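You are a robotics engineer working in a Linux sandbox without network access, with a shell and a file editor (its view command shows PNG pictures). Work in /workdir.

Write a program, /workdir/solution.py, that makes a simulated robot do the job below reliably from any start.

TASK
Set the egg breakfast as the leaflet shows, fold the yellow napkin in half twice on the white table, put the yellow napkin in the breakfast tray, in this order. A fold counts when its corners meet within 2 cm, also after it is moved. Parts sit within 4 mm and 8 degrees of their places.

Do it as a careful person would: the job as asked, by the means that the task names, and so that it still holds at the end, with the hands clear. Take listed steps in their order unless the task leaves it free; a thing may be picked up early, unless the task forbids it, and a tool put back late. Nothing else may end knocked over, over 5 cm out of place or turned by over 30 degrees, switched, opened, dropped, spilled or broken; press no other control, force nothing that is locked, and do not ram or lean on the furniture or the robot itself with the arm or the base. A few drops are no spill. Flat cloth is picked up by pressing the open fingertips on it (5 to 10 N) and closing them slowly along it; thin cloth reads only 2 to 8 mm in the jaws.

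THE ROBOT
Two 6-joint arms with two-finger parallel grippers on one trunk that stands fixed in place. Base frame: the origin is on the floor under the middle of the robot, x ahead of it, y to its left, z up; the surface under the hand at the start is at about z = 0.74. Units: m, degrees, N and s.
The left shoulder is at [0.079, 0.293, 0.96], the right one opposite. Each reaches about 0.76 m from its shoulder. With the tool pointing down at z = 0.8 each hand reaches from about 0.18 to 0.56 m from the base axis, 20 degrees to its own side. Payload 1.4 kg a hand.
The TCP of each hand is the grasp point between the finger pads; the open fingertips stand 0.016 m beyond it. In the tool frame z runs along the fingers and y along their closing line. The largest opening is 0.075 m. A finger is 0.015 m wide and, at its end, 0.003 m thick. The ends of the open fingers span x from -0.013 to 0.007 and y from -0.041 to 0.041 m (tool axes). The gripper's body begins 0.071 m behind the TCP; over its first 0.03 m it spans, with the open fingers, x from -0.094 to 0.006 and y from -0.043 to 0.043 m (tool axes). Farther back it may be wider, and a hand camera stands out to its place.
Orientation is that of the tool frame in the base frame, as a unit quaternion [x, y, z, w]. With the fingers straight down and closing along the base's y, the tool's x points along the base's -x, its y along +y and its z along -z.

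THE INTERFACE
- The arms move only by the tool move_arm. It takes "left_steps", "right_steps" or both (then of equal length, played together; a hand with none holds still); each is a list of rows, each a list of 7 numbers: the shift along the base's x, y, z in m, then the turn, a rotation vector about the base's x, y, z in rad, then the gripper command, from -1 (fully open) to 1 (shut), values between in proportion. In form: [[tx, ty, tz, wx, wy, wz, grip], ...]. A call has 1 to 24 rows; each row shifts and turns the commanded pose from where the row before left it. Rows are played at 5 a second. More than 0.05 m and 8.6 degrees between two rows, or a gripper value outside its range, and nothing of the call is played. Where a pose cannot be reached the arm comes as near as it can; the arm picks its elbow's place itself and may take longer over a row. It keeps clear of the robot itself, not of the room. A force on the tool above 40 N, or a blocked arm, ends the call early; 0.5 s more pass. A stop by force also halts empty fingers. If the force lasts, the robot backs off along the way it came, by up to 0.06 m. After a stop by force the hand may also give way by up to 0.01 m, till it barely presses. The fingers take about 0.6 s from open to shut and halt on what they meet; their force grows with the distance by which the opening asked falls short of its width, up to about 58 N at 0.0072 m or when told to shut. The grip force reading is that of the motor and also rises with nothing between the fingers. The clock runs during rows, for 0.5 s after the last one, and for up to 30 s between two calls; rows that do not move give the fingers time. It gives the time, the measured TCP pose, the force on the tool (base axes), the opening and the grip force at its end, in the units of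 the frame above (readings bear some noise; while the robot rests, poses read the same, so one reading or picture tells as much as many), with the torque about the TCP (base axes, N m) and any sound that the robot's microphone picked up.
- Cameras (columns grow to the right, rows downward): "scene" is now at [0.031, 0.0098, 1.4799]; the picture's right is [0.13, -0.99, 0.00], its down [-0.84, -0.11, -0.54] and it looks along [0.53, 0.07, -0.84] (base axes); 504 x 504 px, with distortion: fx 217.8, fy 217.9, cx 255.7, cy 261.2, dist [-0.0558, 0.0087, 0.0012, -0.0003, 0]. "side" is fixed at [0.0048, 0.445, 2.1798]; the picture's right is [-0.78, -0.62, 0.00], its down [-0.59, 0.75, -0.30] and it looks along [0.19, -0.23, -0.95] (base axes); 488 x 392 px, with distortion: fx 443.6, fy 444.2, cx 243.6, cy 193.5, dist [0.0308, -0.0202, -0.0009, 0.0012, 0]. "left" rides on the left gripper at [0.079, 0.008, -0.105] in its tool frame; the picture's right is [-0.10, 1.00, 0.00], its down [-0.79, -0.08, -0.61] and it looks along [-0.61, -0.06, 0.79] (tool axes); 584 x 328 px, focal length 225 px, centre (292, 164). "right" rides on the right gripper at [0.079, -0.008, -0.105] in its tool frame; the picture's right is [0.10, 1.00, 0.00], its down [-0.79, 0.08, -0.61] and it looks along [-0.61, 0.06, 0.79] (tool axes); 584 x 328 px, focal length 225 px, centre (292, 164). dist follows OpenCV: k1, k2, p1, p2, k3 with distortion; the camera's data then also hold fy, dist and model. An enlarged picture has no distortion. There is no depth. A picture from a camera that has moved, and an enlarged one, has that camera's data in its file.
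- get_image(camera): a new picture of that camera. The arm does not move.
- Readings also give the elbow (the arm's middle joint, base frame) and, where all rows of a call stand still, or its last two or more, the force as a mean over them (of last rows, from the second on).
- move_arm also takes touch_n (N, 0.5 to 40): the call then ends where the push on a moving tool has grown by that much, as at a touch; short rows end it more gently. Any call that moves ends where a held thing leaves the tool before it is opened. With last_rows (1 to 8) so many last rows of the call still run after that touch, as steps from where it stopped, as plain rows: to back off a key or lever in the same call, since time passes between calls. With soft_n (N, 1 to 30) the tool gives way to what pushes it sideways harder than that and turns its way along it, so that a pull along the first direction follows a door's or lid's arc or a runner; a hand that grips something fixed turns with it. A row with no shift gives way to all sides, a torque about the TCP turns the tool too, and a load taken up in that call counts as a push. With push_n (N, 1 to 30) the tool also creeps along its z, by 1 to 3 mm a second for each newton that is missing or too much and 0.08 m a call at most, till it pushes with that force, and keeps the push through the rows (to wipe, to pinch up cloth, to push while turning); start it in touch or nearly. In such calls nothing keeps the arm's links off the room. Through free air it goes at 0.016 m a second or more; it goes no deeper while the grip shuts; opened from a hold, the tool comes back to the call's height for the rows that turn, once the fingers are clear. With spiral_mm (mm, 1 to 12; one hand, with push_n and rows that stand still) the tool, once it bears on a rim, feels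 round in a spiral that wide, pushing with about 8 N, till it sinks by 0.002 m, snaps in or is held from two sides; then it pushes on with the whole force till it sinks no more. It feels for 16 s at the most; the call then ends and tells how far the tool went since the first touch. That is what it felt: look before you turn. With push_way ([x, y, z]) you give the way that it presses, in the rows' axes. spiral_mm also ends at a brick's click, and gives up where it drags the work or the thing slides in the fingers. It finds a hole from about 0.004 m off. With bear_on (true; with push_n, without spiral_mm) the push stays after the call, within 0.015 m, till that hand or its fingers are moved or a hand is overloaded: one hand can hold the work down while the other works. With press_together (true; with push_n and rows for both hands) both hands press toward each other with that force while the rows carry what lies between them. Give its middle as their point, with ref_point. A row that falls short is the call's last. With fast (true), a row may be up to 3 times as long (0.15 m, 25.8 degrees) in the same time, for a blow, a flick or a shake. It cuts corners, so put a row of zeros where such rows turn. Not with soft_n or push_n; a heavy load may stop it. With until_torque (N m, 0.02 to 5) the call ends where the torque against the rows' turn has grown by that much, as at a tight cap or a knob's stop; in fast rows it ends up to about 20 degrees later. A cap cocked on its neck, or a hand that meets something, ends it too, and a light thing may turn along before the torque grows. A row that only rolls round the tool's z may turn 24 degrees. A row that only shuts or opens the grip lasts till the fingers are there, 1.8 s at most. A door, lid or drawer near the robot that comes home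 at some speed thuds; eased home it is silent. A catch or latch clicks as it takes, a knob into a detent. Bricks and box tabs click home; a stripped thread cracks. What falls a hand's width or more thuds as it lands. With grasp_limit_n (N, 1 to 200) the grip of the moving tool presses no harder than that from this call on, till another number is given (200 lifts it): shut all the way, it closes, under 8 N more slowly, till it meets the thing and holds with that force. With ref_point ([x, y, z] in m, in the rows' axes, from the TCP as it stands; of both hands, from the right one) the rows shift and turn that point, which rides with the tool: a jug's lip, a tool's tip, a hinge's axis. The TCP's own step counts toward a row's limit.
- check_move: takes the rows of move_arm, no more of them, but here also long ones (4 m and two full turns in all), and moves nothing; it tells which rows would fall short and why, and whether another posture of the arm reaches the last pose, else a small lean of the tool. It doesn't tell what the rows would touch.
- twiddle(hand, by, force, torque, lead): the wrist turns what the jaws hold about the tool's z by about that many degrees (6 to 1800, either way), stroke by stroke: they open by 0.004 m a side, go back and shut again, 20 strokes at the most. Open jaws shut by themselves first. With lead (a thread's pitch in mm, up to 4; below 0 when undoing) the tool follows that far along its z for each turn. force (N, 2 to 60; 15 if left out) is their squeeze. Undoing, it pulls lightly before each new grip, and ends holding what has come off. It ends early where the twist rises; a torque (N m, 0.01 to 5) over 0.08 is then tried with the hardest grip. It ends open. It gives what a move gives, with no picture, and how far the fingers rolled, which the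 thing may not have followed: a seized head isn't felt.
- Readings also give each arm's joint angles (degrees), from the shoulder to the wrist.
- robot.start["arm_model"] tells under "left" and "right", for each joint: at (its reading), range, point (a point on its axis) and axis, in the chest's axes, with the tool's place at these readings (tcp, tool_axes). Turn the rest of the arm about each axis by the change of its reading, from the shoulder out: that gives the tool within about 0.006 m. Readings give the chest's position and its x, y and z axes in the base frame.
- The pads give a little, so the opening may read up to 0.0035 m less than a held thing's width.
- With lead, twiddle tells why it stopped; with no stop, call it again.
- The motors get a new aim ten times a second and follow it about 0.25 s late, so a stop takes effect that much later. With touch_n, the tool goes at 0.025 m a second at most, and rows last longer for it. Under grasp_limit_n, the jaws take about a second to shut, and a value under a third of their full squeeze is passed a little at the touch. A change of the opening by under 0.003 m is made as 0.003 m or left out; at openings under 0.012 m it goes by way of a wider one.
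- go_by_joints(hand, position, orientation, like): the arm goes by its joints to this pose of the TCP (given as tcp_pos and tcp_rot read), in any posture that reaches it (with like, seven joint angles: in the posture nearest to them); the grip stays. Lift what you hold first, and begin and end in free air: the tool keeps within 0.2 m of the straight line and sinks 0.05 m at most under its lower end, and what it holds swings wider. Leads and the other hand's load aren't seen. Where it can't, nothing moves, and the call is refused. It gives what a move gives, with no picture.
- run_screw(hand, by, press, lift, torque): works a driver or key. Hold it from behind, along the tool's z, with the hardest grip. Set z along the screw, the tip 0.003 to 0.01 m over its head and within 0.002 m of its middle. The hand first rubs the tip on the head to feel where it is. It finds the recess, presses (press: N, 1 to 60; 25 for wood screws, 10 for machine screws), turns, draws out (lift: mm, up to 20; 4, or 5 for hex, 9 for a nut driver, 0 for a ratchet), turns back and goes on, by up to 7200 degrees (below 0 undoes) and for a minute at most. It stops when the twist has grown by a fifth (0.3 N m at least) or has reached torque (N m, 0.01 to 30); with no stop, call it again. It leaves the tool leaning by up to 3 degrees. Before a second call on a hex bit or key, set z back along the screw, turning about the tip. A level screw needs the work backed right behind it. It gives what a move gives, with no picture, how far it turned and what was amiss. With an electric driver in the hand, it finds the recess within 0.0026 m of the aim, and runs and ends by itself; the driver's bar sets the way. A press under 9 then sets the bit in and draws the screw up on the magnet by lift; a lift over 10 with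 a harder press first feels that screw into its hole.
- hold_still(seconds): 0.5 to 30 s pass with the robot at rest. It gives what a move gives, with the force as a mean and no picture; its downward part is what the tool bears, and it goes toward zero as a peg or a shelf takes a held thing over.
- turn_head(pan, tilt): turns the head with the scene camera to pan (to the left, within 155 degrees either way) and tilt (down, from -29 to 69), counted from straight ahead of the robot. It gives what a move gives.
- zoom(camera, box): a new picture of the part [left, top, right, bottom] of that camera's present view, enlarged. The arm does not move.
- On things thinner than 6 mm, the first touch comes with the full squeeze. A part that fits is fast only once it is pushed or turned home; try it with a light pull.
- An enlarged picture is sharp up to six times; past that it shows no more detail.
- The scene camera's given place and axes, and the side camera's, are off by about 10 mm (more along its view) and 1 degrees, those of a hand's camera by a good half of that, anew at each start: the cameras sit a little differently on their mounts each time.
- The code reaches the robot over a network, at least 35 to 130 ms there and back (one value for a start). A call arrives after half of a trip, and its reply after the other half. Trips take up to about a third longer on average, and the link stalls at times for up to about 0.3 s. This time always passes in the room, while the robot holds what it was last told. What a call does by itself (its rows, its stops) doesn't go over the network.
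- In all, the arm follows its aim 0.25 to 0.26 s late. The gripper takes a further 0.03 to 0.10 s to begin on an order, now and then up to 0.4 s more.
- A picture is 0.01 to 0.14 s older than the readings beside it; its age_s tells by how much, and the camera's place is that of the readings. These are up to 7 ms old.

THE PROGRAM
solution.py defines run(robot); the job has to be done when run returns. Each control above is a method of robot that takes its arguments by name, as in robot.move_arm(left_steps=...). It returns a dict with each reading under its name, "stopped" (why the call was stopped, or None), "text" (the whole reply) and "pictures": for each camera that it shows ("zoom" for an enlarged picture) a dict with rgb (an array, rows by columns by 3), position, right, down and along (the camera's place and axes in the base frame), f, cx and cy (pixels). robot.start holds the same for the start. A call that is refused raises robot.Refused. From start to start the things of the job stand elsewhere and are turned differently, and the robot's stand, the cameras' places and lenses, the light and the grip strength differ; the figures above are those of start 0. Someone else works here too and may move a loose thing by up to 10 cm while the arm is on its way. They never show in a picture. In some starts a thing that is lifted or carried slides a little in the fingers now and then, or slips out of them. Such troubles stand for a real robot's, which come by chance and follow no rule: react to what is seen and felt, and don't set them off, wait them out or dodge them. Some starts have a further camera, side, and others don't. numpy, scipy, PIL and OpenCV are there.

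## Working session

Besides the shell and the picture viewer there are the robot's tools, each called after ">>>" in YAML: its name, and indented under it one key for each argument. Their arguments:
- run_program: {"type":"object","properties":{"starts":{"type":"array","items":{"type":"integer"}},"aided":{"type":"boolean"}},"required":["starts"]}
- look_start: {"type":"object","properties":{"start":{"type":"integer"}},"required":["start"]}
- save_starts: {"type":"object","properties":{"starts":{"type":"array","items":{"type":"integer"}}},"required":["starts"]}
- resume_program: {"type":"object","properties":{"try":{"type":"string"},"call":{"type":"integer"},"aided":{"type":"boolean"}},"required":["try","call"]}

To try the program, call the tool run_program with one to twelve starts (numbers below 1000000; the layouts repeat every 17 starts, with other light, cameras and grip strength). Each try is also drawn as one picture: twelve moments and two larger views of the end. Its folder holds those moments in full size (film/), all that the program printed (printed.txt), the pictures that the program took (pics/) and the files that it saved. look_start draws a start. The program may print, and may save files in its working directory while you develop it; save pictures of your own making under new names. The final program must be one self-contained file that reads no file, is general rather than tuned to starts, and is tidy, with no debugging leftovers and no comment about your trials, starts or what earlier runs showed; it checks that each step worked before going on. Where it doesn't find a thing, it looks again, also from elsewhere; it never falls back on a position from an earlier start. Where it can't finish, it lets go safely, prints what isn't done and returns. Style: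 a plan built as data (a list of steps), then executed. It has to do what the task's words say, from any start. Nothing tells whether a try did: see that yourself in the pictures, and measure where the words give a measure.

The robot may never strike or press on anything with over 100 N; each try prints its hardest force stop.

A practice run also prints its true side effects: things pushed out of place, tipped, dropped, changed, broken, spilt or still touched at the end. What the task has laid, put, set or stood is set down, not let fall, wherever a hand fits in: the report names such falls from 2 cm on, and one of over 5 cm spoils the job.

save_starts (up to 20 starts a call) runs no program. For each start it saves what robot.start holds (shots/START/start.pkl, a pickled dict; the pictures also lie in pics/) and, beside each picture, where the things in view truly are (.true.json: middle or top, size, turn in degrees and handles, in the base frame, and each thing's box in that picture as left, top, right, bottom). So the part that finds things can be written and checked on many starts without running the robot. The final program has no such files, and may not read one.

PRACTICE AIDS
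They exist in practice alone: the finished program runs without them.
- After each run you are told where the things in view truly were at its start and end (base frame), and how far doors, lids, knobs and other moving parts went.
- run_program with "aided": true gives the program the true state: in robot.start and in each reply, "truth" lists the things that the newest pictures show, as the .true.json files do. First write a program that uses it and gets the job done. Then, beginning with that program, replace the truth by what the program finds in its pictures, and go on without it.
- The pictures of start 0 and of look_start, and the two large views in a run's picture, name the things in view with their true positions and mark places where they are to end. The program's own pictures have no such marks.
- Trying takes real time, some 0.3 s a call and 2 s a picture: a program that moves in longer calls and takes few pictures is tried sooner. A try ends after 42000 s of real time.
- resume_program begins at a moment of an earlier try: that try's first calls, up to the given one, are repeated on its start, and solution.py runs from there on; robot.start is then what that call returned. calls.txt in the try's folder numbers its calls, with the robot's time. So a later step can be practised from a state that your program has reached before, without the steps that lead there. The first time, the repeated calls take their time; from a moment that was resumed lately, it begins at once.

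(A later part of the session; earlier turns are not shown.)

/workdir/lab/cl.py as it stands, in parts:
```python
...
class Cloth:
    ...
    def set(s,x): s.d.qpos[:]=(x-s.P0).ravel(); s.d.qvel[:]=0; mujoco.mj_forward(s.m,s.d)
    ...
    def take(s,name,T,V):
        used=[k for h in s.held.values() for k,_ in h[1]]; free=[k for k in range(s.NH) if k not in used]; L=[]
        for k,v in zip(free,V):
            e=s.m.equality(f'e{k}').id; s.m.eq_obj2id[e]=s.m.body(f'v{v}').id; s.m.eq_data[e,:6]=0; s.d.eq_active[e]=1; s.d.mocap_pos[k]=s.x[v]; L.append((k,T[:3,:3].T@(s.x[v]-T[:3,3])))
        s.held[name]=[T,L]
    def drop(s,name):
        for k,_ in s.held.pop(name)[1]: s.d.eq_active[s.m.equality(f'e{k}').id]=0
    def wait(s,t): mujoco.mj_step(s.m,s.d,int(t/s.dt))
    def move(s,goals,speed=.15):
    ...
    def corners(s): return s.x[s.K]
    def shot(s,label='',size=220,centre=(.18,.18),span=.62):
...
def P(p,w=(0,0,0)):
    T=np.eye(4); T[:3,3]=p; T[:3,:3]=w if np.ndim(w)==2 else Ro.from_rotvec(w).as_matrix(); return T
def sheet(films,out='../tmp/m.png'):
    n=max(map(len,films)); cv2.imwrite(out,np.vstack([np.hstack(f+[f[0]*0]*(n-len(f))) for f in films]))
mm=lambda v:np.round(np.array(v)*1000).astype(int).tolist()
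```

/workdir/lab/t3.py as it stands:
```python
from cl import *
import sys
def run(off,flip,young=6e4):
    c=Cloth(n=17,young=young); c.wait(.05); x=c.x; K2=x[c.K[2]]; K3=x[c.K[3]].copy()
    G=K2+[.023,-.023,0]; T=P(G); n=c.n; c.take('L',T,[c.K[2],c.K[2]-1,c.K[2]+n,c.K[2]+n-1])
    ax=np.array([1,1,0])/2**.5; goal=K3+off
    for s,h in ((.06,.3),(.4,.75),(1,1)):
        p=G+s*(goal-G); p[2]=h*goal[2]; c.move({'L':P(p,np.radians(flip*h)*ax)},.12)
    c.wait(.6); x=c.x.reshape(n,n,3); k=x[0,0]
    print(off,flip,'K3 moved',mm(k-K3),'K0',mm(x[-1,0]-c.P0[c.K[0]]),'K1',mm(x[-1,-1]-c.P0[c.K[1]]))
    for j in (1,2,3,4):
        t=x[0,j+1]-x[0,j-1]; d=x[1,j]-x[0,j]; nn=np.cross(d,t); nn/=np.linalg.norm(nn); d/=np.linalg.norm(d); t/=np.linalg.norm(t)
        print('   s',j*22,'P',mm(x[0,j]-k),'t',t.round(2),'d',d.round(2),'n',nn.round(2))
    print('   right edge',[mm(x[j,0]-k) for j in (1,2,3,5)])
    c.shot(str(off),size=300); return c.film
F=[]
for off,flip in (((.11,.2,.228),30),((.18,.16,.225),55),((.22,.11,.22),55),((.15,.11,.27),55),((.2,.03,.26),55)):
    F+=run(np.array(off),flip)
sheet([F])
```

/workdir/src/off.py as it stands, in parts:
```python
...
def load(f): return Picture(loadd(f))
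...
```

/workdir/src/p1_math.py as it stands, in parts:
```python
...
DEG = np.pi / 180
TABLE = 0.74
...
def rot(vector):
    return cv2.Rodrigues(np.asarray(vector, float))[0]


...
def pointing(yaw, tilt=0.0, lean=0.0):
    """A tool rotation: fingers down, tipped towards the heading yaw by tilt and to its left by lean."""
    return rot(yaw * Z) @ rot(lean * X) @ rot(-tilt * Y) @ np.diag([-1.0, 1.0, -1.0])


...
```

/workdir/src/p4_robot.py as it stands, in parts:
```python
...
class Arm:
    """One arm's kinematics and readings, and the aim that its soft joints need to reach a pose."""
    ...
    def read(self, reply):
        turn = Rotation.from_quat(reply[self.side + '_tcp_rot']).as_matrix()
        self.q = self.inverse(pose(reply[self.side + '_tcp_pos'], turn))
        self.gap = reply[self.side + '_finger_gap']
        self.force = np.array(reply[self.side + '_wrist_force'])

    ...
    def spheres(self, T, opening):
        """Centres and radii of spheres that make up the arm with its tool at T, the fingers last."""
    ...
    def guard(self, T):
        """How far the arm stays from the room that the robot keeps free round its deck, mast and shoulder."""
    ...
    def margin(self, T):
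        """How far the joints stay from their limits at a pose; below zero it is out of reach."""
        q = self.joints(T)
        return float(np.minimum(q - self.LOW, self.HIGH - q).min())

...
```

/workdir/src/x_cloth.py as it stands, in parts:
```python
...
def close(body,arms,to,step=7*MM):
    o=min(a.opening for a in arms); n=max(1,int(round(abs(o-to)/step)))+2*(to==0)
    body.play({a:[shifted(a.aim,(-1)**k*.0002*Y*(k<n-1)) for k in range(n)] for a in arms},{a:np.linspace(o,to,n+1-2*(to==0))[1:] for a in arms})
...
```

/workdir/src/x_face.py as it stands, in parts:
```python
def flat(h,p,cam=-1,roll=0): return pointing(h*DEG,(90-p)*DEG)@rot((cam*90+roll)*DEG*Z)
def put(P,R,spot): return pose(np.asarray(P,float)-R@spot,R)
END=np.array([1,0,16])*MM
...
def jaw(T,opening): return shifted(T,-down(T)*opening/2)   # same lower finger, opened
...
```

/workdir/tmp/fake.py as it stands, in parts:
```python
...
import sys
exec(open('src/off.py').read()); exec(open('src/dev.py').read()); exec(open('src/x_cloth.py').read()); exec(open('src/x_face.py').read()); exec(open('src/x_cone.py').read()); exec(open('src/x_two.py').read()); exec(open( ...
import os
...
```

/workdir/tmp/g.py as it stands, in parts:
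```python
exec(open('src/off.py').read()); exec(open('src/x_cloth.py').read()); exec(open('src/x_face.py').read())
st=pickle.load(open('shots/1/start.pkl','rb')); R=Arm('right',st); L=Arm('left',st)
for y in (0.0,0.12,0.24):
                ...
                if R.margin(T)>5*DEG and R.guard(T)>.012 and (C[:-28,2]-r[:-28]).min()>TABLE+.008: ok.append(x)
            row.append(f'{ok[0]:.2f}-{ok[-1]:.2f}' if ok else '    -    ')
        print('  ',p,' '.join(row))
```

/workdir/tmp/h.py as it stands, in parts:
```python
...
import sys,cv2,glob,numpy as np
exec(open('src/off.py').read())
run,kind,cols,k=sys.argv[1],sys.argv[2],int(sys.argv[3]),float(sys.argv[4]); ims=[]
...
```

View /workdir/tmp/m.png

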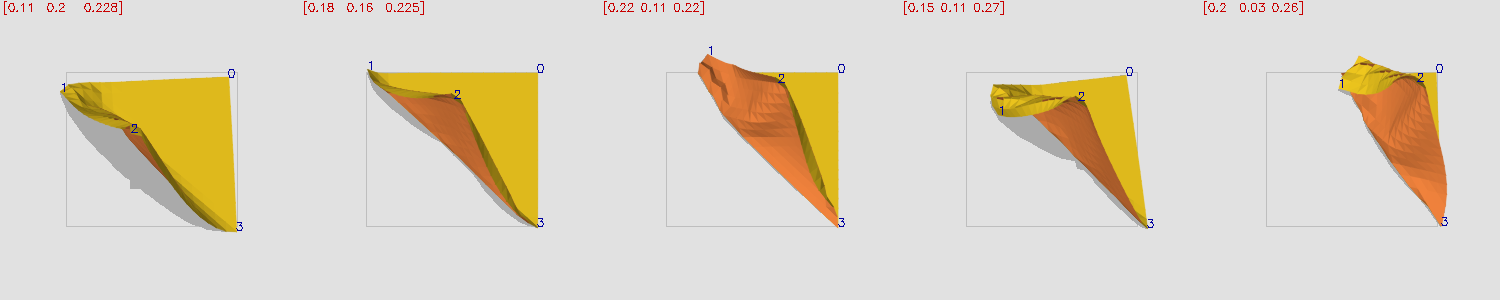

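```bash
cd /workdir && cat > tmp/g2.py <<'E'
exec(open('src/off.py').read()); exec(open('src/x_cloth.py').read()); exec(open('src/x_face.py').read())
st=pickle.load(open('shots/1/start.pkl','rb')); R=Arm('right',st); L=Arm('left',st)
for y in (0.0,0.10,0.19):
  for cam,roll in ((-1,0),(-1,20),(-1,-20)):
    print('y',y,'cam',cam,'roll',roll,' cols heading -15,0,15,30,45')
    for p in (30,40,50,60,70):
        row=[]
        for h in (-15,0,15,30,45):
            ok=[]
            for x in np.arange(.24,.5,.01):
                T=jaw(put([x,y,TABLE+.008],flat(h,p,cam,roll),END),.016); C,r=R.spheres(T,.016)
                if R.margin(T)>5*DEG and R.guard(T)>.012 and (C[:-28,2]-r[:-28]).min()>TABLE+.008: ok.append(x)
            row.append(f'{ok[0]:.2f}-{ok[-1]:.2f}' if ok else '    -    ')
        print('  ',p,' '.join(row))
print('sail grip: tip 25mm high; cols heading 30,40,50')
for y in (0.0,0.1,0.2,.25):
    for p in (30,40,50,60):
        row=[]
        for h in (30,40,50):
            ok=[]
            for x in np.arange(.24,.5,.01):
                T=put([x,y,TABLE+.025],pointing(h*DEG,(90-p)*DEG),END); C,r=R.spheres(T,.06)
                if R.margin(T)>5*DEG and R.guard(T)>.012: ok.append(x)
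            row.append(f'{ok[0]:.2f}-{ok[-1]:.2f}' if ok else '    -    ')
        print(y,p,' '.join(row),'low',round(((C[:-28,2]-r[:-28]).min()-TABLE)*1000))
E
python3 tmp/g2.py
```

```text
y 0.0 cam -1 roll 0  cols heading -15,0,15,30,45
   30 0.36-0.49 0.37-0.49 0.40-0.49 0.41-0.49 0.40-0.49
   40 0.33-0.49 0.35-0.49 0.36-0.49 0.35-0.49 0.34-0.49
   50 0.29-0.49 0.31-0.49 0.31-0.49 0.31-0.49 0.32-0.49
   60 0.27-0.49 0.27-0.49 0.29-0.49 0.30-0.49 0.31-0.49
   70 0.26-0.49 0.26-0.49 0.28-0.49 0.30-0.49 0.30-0.49
y 0.0 cam -1 roll 20  cols heading -15,0,15,30,45
   30 0.35-0.49 0.36-0.49 0.37-0.49 0.39-0.49 0.38-0.49
   40 0.33-0.49 0.33-0.49 0.34-0.49 0.33-0.49 0.32-0.49
   50 0.32-0.49 0.30-0.49 0.29-0.49 0.30-0.49 0.30-0.49
   60 0.30-0.49 0.28-0.49 0.27-0.49 0.29-0.49 0.30-0.49
   70 0.28-0.49 0.26-0.49 0.26-0.49 0.28-0.49 0.29-0.49
y 0.0 cam -1 roll -20  cols heading -15,0,15,30,45
   30     -         -         -         -         -    
   40 0.35-0.49 0.36-0.49 0.37-0.49 0.37-0.49 0.36-0.42
   50 0.31-0.49 0.33-0.49 0.34-0.49 0.34-0.49 0.33-0.42
   60 0.28-0.49 0.30-0.49 0.31-0.49 0.31-0.49 0.31-0.42
   70 0.27-0.49 0.29-0.49 0.30-0.49 0.31-0.49 0.31-0.42
y 0.1 cam -1 roll 0  cols heading -15,0,15,30,45
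   30 0.36-0.48 0.37-0.49 0.39-0.49 0.40-0.49 0.39-0.49
   40 0.33-0.45 0.35-0.49 0.36-0.49 0.35-0.49 0.34-0.49
   50 0.29-0.43 0.31-0.49 0.31-0.49 0.31-0.49 0.32-0.49
   60 0.27-0.40 0.27-0.47 0.29-0.49 0.30-0.49 0.31-0.49
   70 0.26-0.38 0.26-0.43 0.28-0.47 0.30-0.49 0.30-0.49
y 0.1 cam -1 roll 20  cols heading -15,0,15,30,45
   30 0.35-0.49 0.36-0.49 0.37-0.49 0.37-0.49 0.37-0.49
   40 0.33-0.46 0.33-0.49 0.34-0.49 0.33-0.49 0.32-0.49
   50 0.32-0.44 0.30-0.49 0.29-0.49 0.30-0.49 0.30-0.49
   60 0.30-0.41 0.28-0.47 0.27-0.49 0.29-0.49 0.30-0.49
   70 0.28-0.38 0.26-0.42 0.26-0.45 0.28-0.48 0.29-0.49
y 0.1 cam -1 roll -20  cols heading -15,0,15,30,45
   30     -         -         -         -         -    
   40 0.35-0.45 0.36-0.49 0.37-0.49 0.37-0.49 0.35-0.49
   50 0.31-0.43 0.33-0.49 0.34-0.49 0.34-0.49 0.33-0.49
   60 0.28-0.41 0.30-0.49 0.31-0.49 0.31-0.49 0.31-0.49
   70 0.27-0.39 0.29-0.44 0.30-0.49 0.31-0.49 0.31-0.49
y 0.19 cam -1 roll 0  cols heading -15,0,15,30,45
   30     -     0.37-0.39 0.38-0.49 0.39-0.49 0.39-0.49
   40     -         -     0.36-0.49 0.35-0.49 0.34-0.49
   50     -         -     0.31-0.43 0.31-0.49 0.32-0.49
   60     -         -     0.29-0.37 0.30-0.44 0.31-0.48
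   70     -         -     0.28-0.28 0.30-0.36 0.30-0.40
y 0.19 cam -1 roll 20  cols heading -15,0,15,30,45
   30     -     0.36-0.41 0.37-0.49 0.37-0.49 0.36-0.49
   40     -     0.33-0.35 0.34-0.49 0.33-0.49 0.32-0.49
   50     -         -     0.29-0.43 0.30-0.49 0.30-0.49
   60     -         -     0.27-0.36 0.29-0.42 0.30-0.46
   70     -         -     0.26-0.27 0.28-0.33 0.29-0.37
y 0.19 cam -1 roll -20  cols heading -15,0,15,30,45
   30     -         -         -         -         -    
   40     -         -     0.37-0.49 0.37-0.49 0.35-0.49
   50     -         -     0.34-0.45 0.34-0.49 0.33-0.49
   60     -         -     0.31-0.39 0.31-0.46 0.31-0.49
   70     -         -     0.30-0.31 0.31-0.39 0.31-0.43
sail grip: tip 25mm high; cols heading 30,40,50
0.0 30 0.32-0.49 0.30-0.49 0.28-0.49 low -1
0.0 40 0.33-0.49 0.32-0.49 0.30-0.49 low 26
0.0 50 0.33-0.49 0.31-0.49 0.29-0.49 low 53
0.0 60 0.32-0.49 0.31-0.49 0.29-0.49 low 78
0.1 30 0.32-0.49 0.30-0.49 0.28-0.49 low -1
0.1 40 0.33-0.49 0.32-0.49 0.30-0.49 low 26
0.1 50 0.33-0.49 0.31-0.49 0.29-0.49 low 53
0.1 60 0.32-0.49 0.31-0.49 0.29-0.49 low 78
0.2 30 0.32-0.49 0.30-0.49 0.28-0.49 low -1
0.2 40 0.33-0.49 0.32-0.49 0.30-0.49 low 26
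0.2 50 0.33-0.48 0.31-0.48 0.29-0.49 low 53
0.2 60 0.32-0.40 0.31-0.41 0.29-0.42 low 78
0.25 30 0.32-0.49 0.30-0.49 0.28-0.49 low -1
0.25 40 0.33-0.46 0.32-0.48 0.30-0.49 low 26
0.25 50 0.33-0.39 0.31-0.41 0.29-0.42 low 53
0.25 60     -     0.31-0.32 0.29-0.33 low 48
```

```bash
cd /workdir
cd lab && cat > t4.py <<'E'
from cl import *
import sys,pickle,os
from multiprocessing import Pool
n=17
def strip(young):
    c=Cloth(n=n,young=young,muc=1.,mu=.45); x=c.P0.copy(); s=x[:,0]-.18; r=.008; a=np.clip((s/r+np.pi/2),0,np.pi); beyond=np.maximum(np.abs(s)-np.pi*r/2,0)
    x[:,0]=.18-np.pi*r/2+r*np.sin(a)-beyond; x[:,2]=.0015+r-r*np.cos(a)-np.where(s>0,np.minimum(beyond/.06,1)*.011,0); c.set(x); c.wait(.7); return c
def run(v):
    young,flip,path,gx=v; c=strip(young); x=c.x.reshape(n,n,3); top=c.x[:,2].max()
    i=gx; V=[a*n+b for a in (i,n-1-i) for b in (n-1,n-2)]; G=c.x[V[1::2]].mean(0); c.take('L',P(G),V); tail=.022
    end=np.array([G[0],tail,.012]); Y0=G[1]
    for u,z,f in path:
        c.move({'L':P([G[0],Y0+u*(end[1]-Y0),z],np.radians(f*flip)*np.array([1,0,0]))},.15)
        if u in(.5,) or z<.07 and u>.8: c.shot(f'{v[0]:.0e} f{flip} u{u}',size=200,centre=(.09,.17),span=.42)
    c.wait(.1); c.drop('L'); c.wait(.5); c.shot('end',size=200,centre=(.09,.17),span=.42); K=c.corners(); x=c.x.reshape(n,n,3)
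    print(v[0],flip,len(path),gx,'top',mm(top),'corners',mm(K),'fold ends',mm(x[n//2,[0,-1]]),flush=True); return c.film
arc=[(.03,.04,.1),(.2,.115,.35),(.5,.155,.65),(.8,.12,.9),(.96,.06,1),(1,.03,1),(1,.012,1)]
low=[(.05,.04,.15),(.25,.08,.5),(.5,.085,.8),(.8,.065,1),(.96,.04,1),(1,.012,1)]
with Pool(2) as p: sheet(p.map(run,[(6e4,90,arc,4),(6e4,125,arc,4),(6e4,125,low,4),(6e4,125,arc,3),(3e4,125,arc,4),(3e4,90,arc,3)]))
E
time python3 t4.py
```

```text
60000.0 90 7 4 top 7 corners [[-1, -6, 4], [2, -7, 1], [95, 74, 1], [-2, -2, 1]] fold ends [[178, -5, 4], [182, -3, 1]]
60000.0 125 7 4 top 7 corners [[0, -5, 4], [3, -6, 1], [90, 88, 2], [-1, -1, 1]] fold ends [[179, -4, 1], [182, -2, 4]]
60000.0 125 6 4 top 7 corners [[2, -14, 4], [8, -3, 7], [90, 93, 1], [-2, -9, 1]] fold ends [[179, -12, 1], [160, 1, 15]]
60000.0 125 7 3 top 7 corners [[2, -8, 2], [10, -9, 4], [53, 72, 1], [0, -3, 1]] fold ends [[181, -1, 2], [175, 0, 1]]
30000.0 125 7 4 top 8 corners [[2, -3, 1], [8, -8, 4], [89, 92, 2], [-2, 0, 1]] fold ends [[178, -4, 1], [103, 38, 34]]
30000.0 90 7 3 top 8 corners [[4, -11, 4], [9, -13, 5], [30, 62, 1], [-1, -5, 1]] fold ends [[179, -2, 1], [85, 74, 30]]
real	1m42.347s
user	3m7.484s
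sys	0m0.276s
```

View /workdir/tmp/m.png

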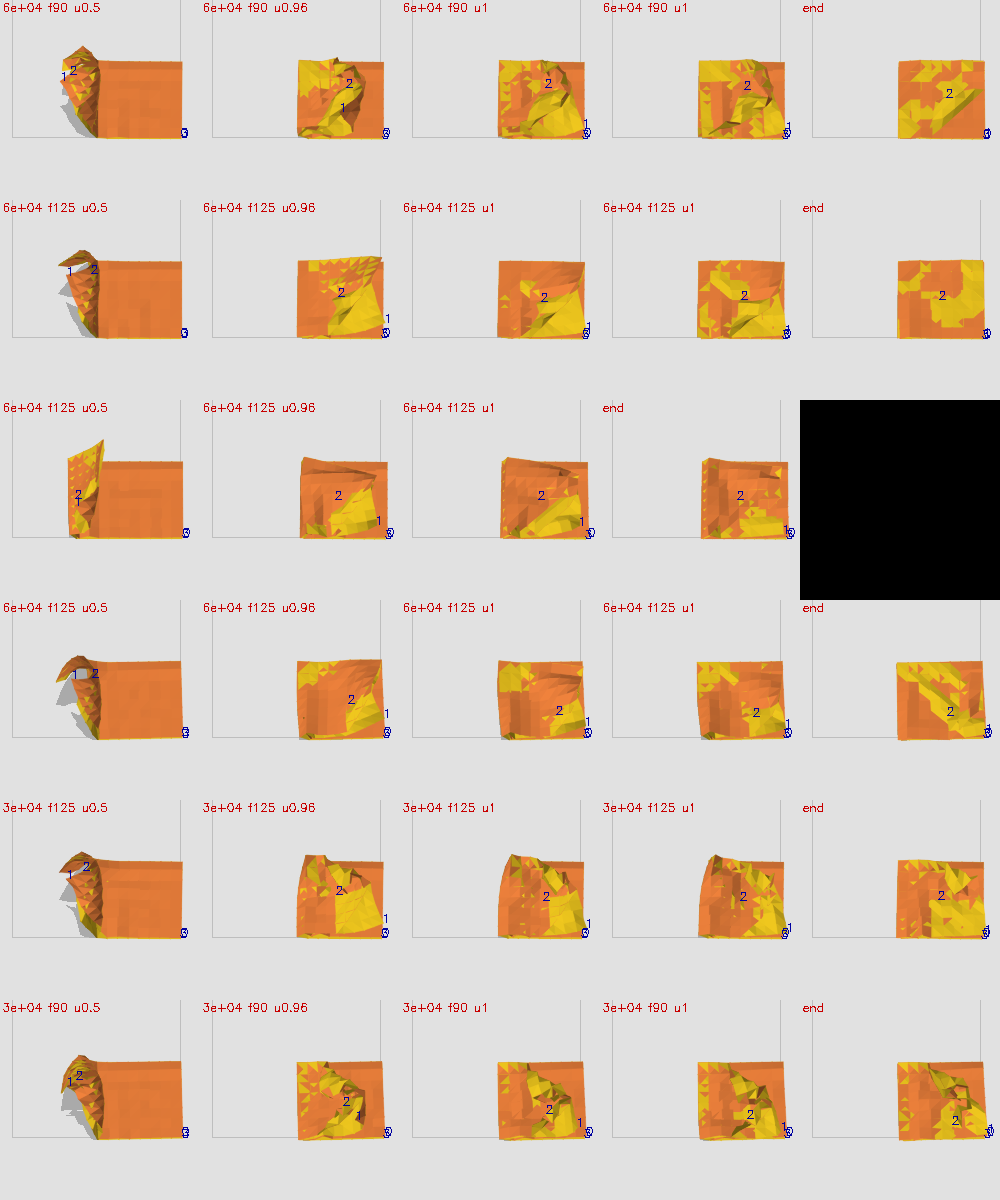

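```bash
cd /workdir/lab && cat > t5.py <<'E'
from cl import *
for y in (6e4,2e5,5e5):
    out=[]
    for k in (1,2,3):
        c=Cloth(n=17,young=y,left=.353-k*.022+.002); c.wait(.8); out.append(mm(c.corners()[2,2]))
    print(y,out)
E
python3 t5.py; python3 - <<'E'
import cv2
a=cv2.imread('/workdir/runs/020_start3/pics/088_zoom.png')[180:380,70:350]; import glob
b=cv2.imread(sorted(glob.glob('/workdir/runs/020_start16/pics/*_zoom.png'))[-1])[150:350,100:380]
import numpy as np
cv2.imwrite('/workdir/tmp/m.png',cv2.resize(np.hstack([a,b]),None,fx=2.6,fy=2.6,interpolation=cv2.INTER_CUBIC))
E
```

```text
60000.0 [-21, -43, -65]
200000.0 [-20, -43, -65]
500000.0 [-16, -42, -65]
```

View /workdir/tmp/m.png

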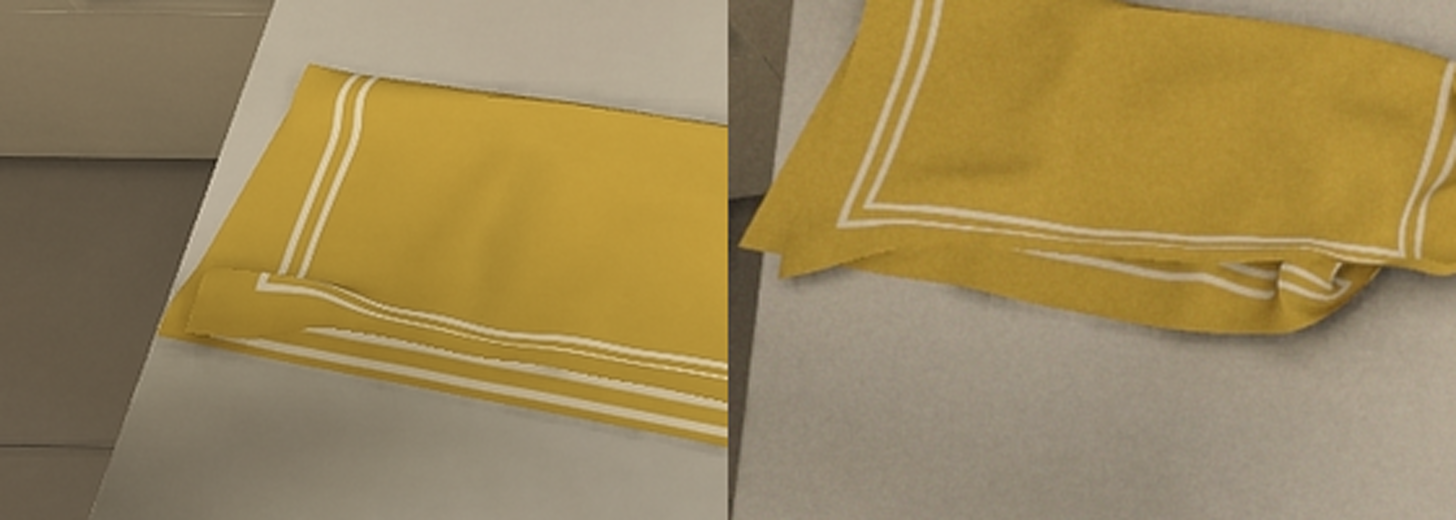

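```bash
cd /workdir/lab && cat > t5.py <<'E'
from cl import *
for y,dt in ((2e6,.0015),(5e6,.001),(1e7,.0007)):
    out=[]
    for k in (1,2,3):
        c=Cloth(n=17,young=y,left=.353-k*.022+.002,dt=dt); c.wait(.7); out.append(mm(c.corners()[2,2]))
    print(y,out,flush=True)
E
time python3 t5.py
```

```text
2000000.0 [-5, -31, -63]
5000000.0 [-2, -15, -45]
10000000.0 [0, -8, -31]
real	0m10.132s
user	0m10.239s
sys	0m0.080s
```

```bash
cd /workdir/lab && sed -i 's/c=Cloth(n=n,young=young,muc=1.,mu=.45)/c=Cloth(n=n,young=young,muc=1.,mu=.45,dt=.0012)/; s/^with Pool.*/with Pool(2) as p: sheet(p.map(run,[(3e6,125,arc,4),(3e6,125,arc,2),(3e6,125,arc,1),(3e6,90,arc,2),(3e6,125,low,2),(3e6,90,arc,3)]))/' t4.py && time python3 t4.py; sed -i 's/young=6e4):/young=3e6):/; s/Cloth(n=17,young=young)/Cloth(n=17,young=young,dt=.0012)/; s/^sheet(\[F\])//' t3.py; python3 t3.py | grep -v -e 's 22' -e 's 88'
```

```text
3000000.0 125 7 2 top 6 corners [[6, -11, 2], [3, -10, 1], [2, -7, 4], [4, -8, 1]] fold ends [[184, 5, 1], [182, 5, 3]]
3000000.0 125 7 4 top 6 corners [[-1, -4, 4], [2, -5, 1], [1, -2, 1], [-1, -2, 1]] fold ends [[179, -5, 1], [181, -3, 3]]
3000000.0 125 7 1 top 6 corners [[16, -24, 4], [4, -9, 1], [3, -6, 2], [15, -21, 1]] fold ends [[192, 15, 1], [181, 20, 3]]
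3000000.0 90 7 2 top 6 corners [[5, -12, 2], [4, -11, 1], [2, -8, 1], [4, -9, 1]] fold ends [[184, 4, 1], [182, 5, 3]]
3000000.0 125 6 2 top 6 corners [[4, -10, 3], [2, -9, 1], [1, -5, 2], [2, -6, 1]] fold ends [[183, -2, 1], [181, -2, 4]]
3000000.0 90 7 3 top 6 corners [[3, -9, 3], [1, -8, 1], [0, -4, 2], [2, -5, 1]] fold ends [[182, -2, 1], [180, -1, 4]]
[0.11  0.2   0.228] 30 K3 moved [-6, -2, 5] K0 [-7, 16, 0] K1 [-19, 7, 35]
   s 44 P [0, 42, 13] t [0.06 0.88 0.46] d [ 0.92  0.13 -0.36] n [ 0.38 -0.45  0.81]
   s 66 P [2, 60, 25] t [0.15 0.78 0.61] d [ 0.87  0.19 -0.46] n [ 0.47 -0.6   0.65]
   right edge [[22, 2, -5], [44, 3, -5], [67, 4, -5], [112, 7, -5]]
[0.18  0.16  0.225] 55 K3 moved [2, -3, 12] K0 [0, 0, 0] K1 [4, -5, 19]
   s 44 P [5, 40, 18] t [0.23 0.79 0.58] d [ 0.82  0.18 -0.55] n [ 0.53 -0.6   0.6 ]
   s 66 P [11, 55, 32] t [0.35 0.64 0.68] d [ 0.73  0.27 -0.63] n [ 0.59 -0.72  0.37]
   right edge [[21, 2, -8], [43, 3, -12], [65, 3, -12], [110, 3, -12]]
[0.22 0.11 0.22] 55 K3 moved [4, -6, 14] K0 [0, 0, 0] K1 [11, -12, 28]
   s 44 P [7, 37, 22] t [0.34 0.66 0.66] d [ 0.73  0.27 -0.63] n [ 0.59 -0.7   0.39]
   s 66 P [17, 49, 38] t [0.51 0.46 0.72] d [ 0.61  0.4  -0.68] n [ 0.6  -0.79  0.07]
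   right edge [[20, 3, -10], [42, 4, -14], [64, 4, -14], [109, 5, -14]]
[0.15 0.11 0.27] 55 K3 moved [3, -28, 15] K0 [-3, 21, 0] K1 [12, -53, 90]
   s 44 P [2, 35, 26] t [0.19 0.66 0.73] d [ 0.79  0.34 -0.51] n [ 0.59 -0.67  0.45]
   s 66 P [8, 48, 43] t [0.3  0.51 0.8 ] d [ 0.73  0.41 -0.55] n [ 0.61 -0.75  0.25]
   right edge [[20, 6, -9], [41, 10, -14], [63, 13, -15], [108, 18, -15]]
[0.2  0.03 0.26] 55 K3 moved [4, -15, 11] K0 [1, 2, 0] K1 [90, -214, 55]
   s 44 P [7, 31, 29] t [0.32 0.46 0.82] d [ 0.8   0.33 -0.5 ] n [ 0.5  -0.82  0.27]
   s 66 P [16, 38, 48] t [0.46 0.23 0.86] d [ 0.73  0.45 -0.52] n [ 0.5  -0.86 -0.04]
   right edge [[21, 4, -8], [43, 6, -11], [65, 7, -12], [110, 9, -11]]
real	2m38.834s
user	4m54.352s
sys	0m0.146s
```

View /workdir/tmp/m.png

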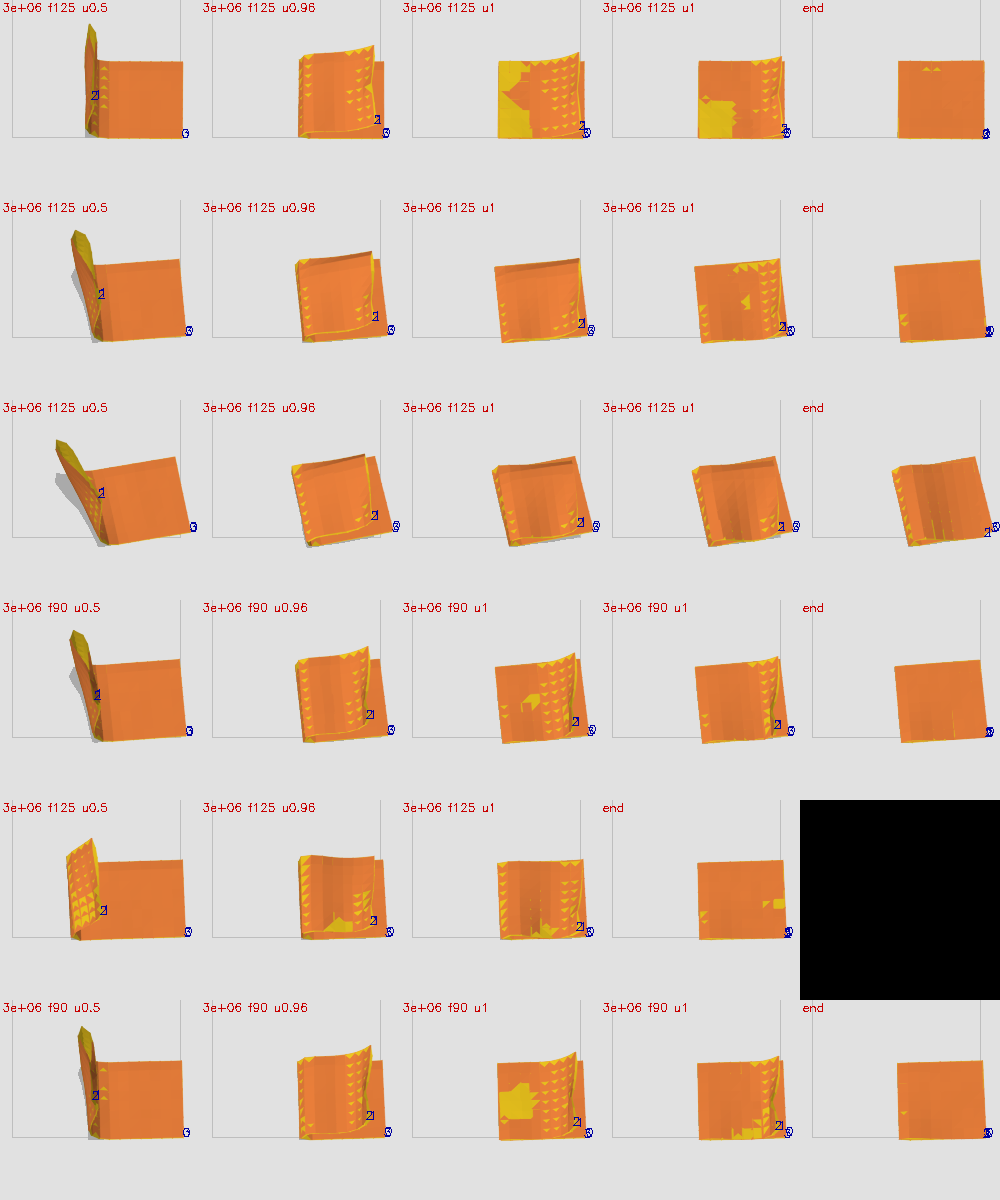

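```bash
cd /workdir && cat > tmp/g3.py <<'E'
exec(open('src/off.py').read()); exec(open('src/x_cloth.py').read()); exec(open('src/x_face.py').read())
st=pickle.load(open('shots/1/start.pkl','rb')); R=Arm('right',st); L=Arm('left',st)
def rng(f):
    ok=[x for x in np.arange(.28,.6,.01) if f(x)]
    return f'{ok[0]:.2f}-{ok[-1]:.2f}' if ok else '    -    '
good=lambda T:L.margin(T)>5*DEG and L.guard(T)>.012
for yl in (.31,.41,.51):
  for cam in (1,-1):
    print('grip yl',yl,'cam',cam,' cols heading -45,-60,-70,-80,-90')
    for p in (25,35,45):
        print('  ',p,' '.join(rng(lambda x:all(good(jaw(put([x,yl+o,TABLE+z],flat(h,p,cam),END),.06)) for o,z in ((.05,-.02),(.01,.01),(.05,.03)))) for h in (-45,-60,-70,-80,-90)))
  print('end; cols yaw of closing line -30,-15,0,15,30 ; rows flip')
  for fl in (90,105,120,135,150):
    print('  ',fl,' '.join(rng(lambda x:all(good(put([x,yl-.31,TABLE+z],rot(w*DEG*Z)@rot(fl*DEG*X)@flat(-90,0,1),END)) for z in (.01,.07))) for w in (-30,-15,0,15,30)))
E
python3 tmp/g3.py
```

```text
grip yl 0.31 cam 1  cols heading -45,-60,-70,-80,-90
   25     -         -         -         -         -    
   35     -         -         -         -         -    
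   45     -         -         -         -         -    
grip yl 0.31 cam -1  cols heading -45,-60,-70,-80,-90
   25 0.34-0.59 0.33-0.59 0.32-0.53 0.31-0.41 0.29-0.29
   35 0.33-0.59 0.32-0.59 0.32-0.54 0.30-0.49 0.29-0.41
   45 0.32-0.59 0.32-0.59 0.31-0.55 0.30-0.52 0.29-0.47
end; cols yaw of closing line -30,-15,0,15,30 ; rows flip
   90     -         -         -     0.29-0.32 0.29-0.48
   105     -         -         -     0.29-0.34 0.28-0.37
   120     -         -         -         -         -    
   135     -         -         -         -         -    
   150     -         -         -         -         -    
grip yl 0.41 cam 1  cols heading -45,-60,-70,-80,-90
   25     -         -         -         -         -    
   35     -         -         -         -         -    
   45     -         -         -         -         -    
grip yl 0.41 cam -1  cols heading -45,-60,-70,-80,-90
   25 0.34-0.59 0.28-0.49     -         -         -    
   35 0.33-0.59 0.31-0.51 0.28-0.42 0.28-0.28     -    
   45 0.32-0.58 0.31-0.52 0.28-0.48 0.28-0.41 0.28-0.35
end; cols yaw of closing line -30,-15,0,15,30 ; rows flip
   90     -         -         -         -     0.29-0.36
   105     -         -         -         -     0.28-0.39
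   120     -         -         -     0.28-0.31 0.28-0.32
   135     -         -         -         -         -    
   150     -         -         -         -         -    
grip yl 0.51 cam 1  cols heading -45,-60,-70,-80,-90
   25     -         -         -         -         -    
   35     -         -         -         -         -    
   45     -         -         -         -         -    
grip yl 0.51 cam -1  cols heading -45,-60,-70,-80,-90
   25 0.36-0.45     -         -         -         -    
   35 0.28-0.48     -         -         -         -    
   45 0.28-0.48 0.28-0.38     -         -         -    
end; cols yaw of closing line -30,-15,0,15,30 ; rows flip
   90     -         -         -         -         -    
   105     -         -         -         -         -    
   120     -         -         -         -     0.28-0.31
   135     -         -         -     0.28-0.28 0.28-0.29
   150     -         -     0.28-0.29     -         -    
```

```bash
cd /workdir && cat > tmp/g3.py <<'E'
exec(open('src/off.py').read()); exec(open('src/x_cloth.py').read()); exec(open('src/x_face.py').read())
st=pickle.load(open('shots/1/start.pkl','rb')); R=Arm('right',st); L=Arm('left',st)
def rng(f):
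    ok=[x for x in np.arange(.3,.56,.01) if f(x)]
    return f'{ok[0]:.2f}-{ok[-1]:.2f}' if ok else '    -    '
good=lambda T:L.margin(T)>5*DEG and L.guard(T)>.012
for yl in (.31,.41,.51):
  print(yl,'end; cols: grip heading -30,-45,-60,-75,-90 ; rows flip of finger plane from flat')
  for fl in (60,75,90,105,120,135,150):
    print('  ',fl,' '.join(rng(lambda x:all(good(put([x,yl-.31,TABLE+z],rot(-fl*DEG*X*-1)@flat(h,0,-1),END)) for z in (.01,.07))) for h in (-30,-45,-60,-75,-90)), (rot(fl*DEG*X)@flat(-60,0,-1))[:,2].round(2))
E
python3 tmp/g3.py
```

```text
0.31 end; cols: grip heading -30,-45,-60,-75,-90 ; rows flip of finger plane from flat
   60 0.38-0.56 0.36-0.56 0.34-0.56 0.32-0.56 0.30-0.51 [ 0.5  -0.43 -0.75]
   75 0.36-0.56 0.36-0.56 0.34-0.56 0.32-0.54 0.30-0.48 [ 0.5  -0.22 -0.84]
   90 0.36-0.56 0.36-0.56 0.34-0.56 0.32-0.50 0.30-0.44 [ 0.5   0.   -0.87]
   105 0.36-0.56 0.36-0.56 0.34-0.53 0.32-0.45 0.30-0.35 [ 0.5   0.22 -0.84]
   120 0.36-0.56 0.36-0.56 0.34-0.46     -         -     [ 0.5   0.43 -0.75]
   135 0.36-0.56 0.36-0.50     -         -         -     [ 0.5   0.61 -0.61]
   150 0.36-0.56     -         -         -         -     [ 0.5   0.75 -0.43]
0.41 end; cols: grip heading -30,-45,-60,-75,-90 ; rows flip of finger plane from flat
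   60 0.42-0.56 0.36-0.56 0.34-0.56 0.32-0.56 0.30-0.53 [ 0.5  -0.43 -0.75]
   75 0.36-0.56 0.36-0.56 0.34-0.56 0.32-0.56 0.30-0.51 [ 0.5  -0.22 -0.84]
   90 0.36-0.56 0.36-0.56 0.34-0.56 0.32-0.56 0.30-0.49 [ 0.5   0.   -0.87]
   105 0.36-0.56 0.36-0.56 0.34-0.56 0.32-0.53 0.30-0.45 [ 0.5   0.22 -0.84]
   120 0.36-0.56 0.36-0.56 0.34-0.56 0.32-0.48 0.30-0.36 [ 0.5   0.43 -0.75]
   135 0.36-0.56 0.36-0.56 0.34-0.52 0.32-0.35     -     [ 0.5   0.61 -0.61]
   150 0.36-0.56 0.36-0.56     -         -         -     [ 0.5   0.75 -0.43]
0.51 end; cols: grip heading -30,-45,-60,-75,-90 ; rows flip of finger plane from flat
   60 0.46-0.56 0.39-0.56 0.34-0.56 0.32-0.56 0.30-0.54 [ 0.5  -0.43 -0.75]
   75 0.43-0.56 0.38-0.56 0.34-0.56 0.32-0.56 0.30-0.53 [ 0.5  -0.22 -0.84]
   90 0.41-0.56 0.36-0.56 0.34-0.56 0.32-0.56 0.30-0.52 [ 0.5   0.   -0.87]
   105 0.38-0.56 0.36-0.56 0.34-0.56 0.32-0.56 0.30-0.50 [ 0.5   0.22 -0.84]
   120 0.36-0.56 0.36-0.56 0.34-0.56 0.32-0.55 0.30-0.46 [ 0.5   0.43 -0.75]
   135 0.38-0.56 0.36-0.56 0.34-0.56 0.32-0.52 0.30-0.39 [ 0.5   0.61 -0.61]
   150 0.40-0.56 0.36-0.56 0.34-0.56 0.32-0.42     -     [ 0.5   0.75 -0.43]
```

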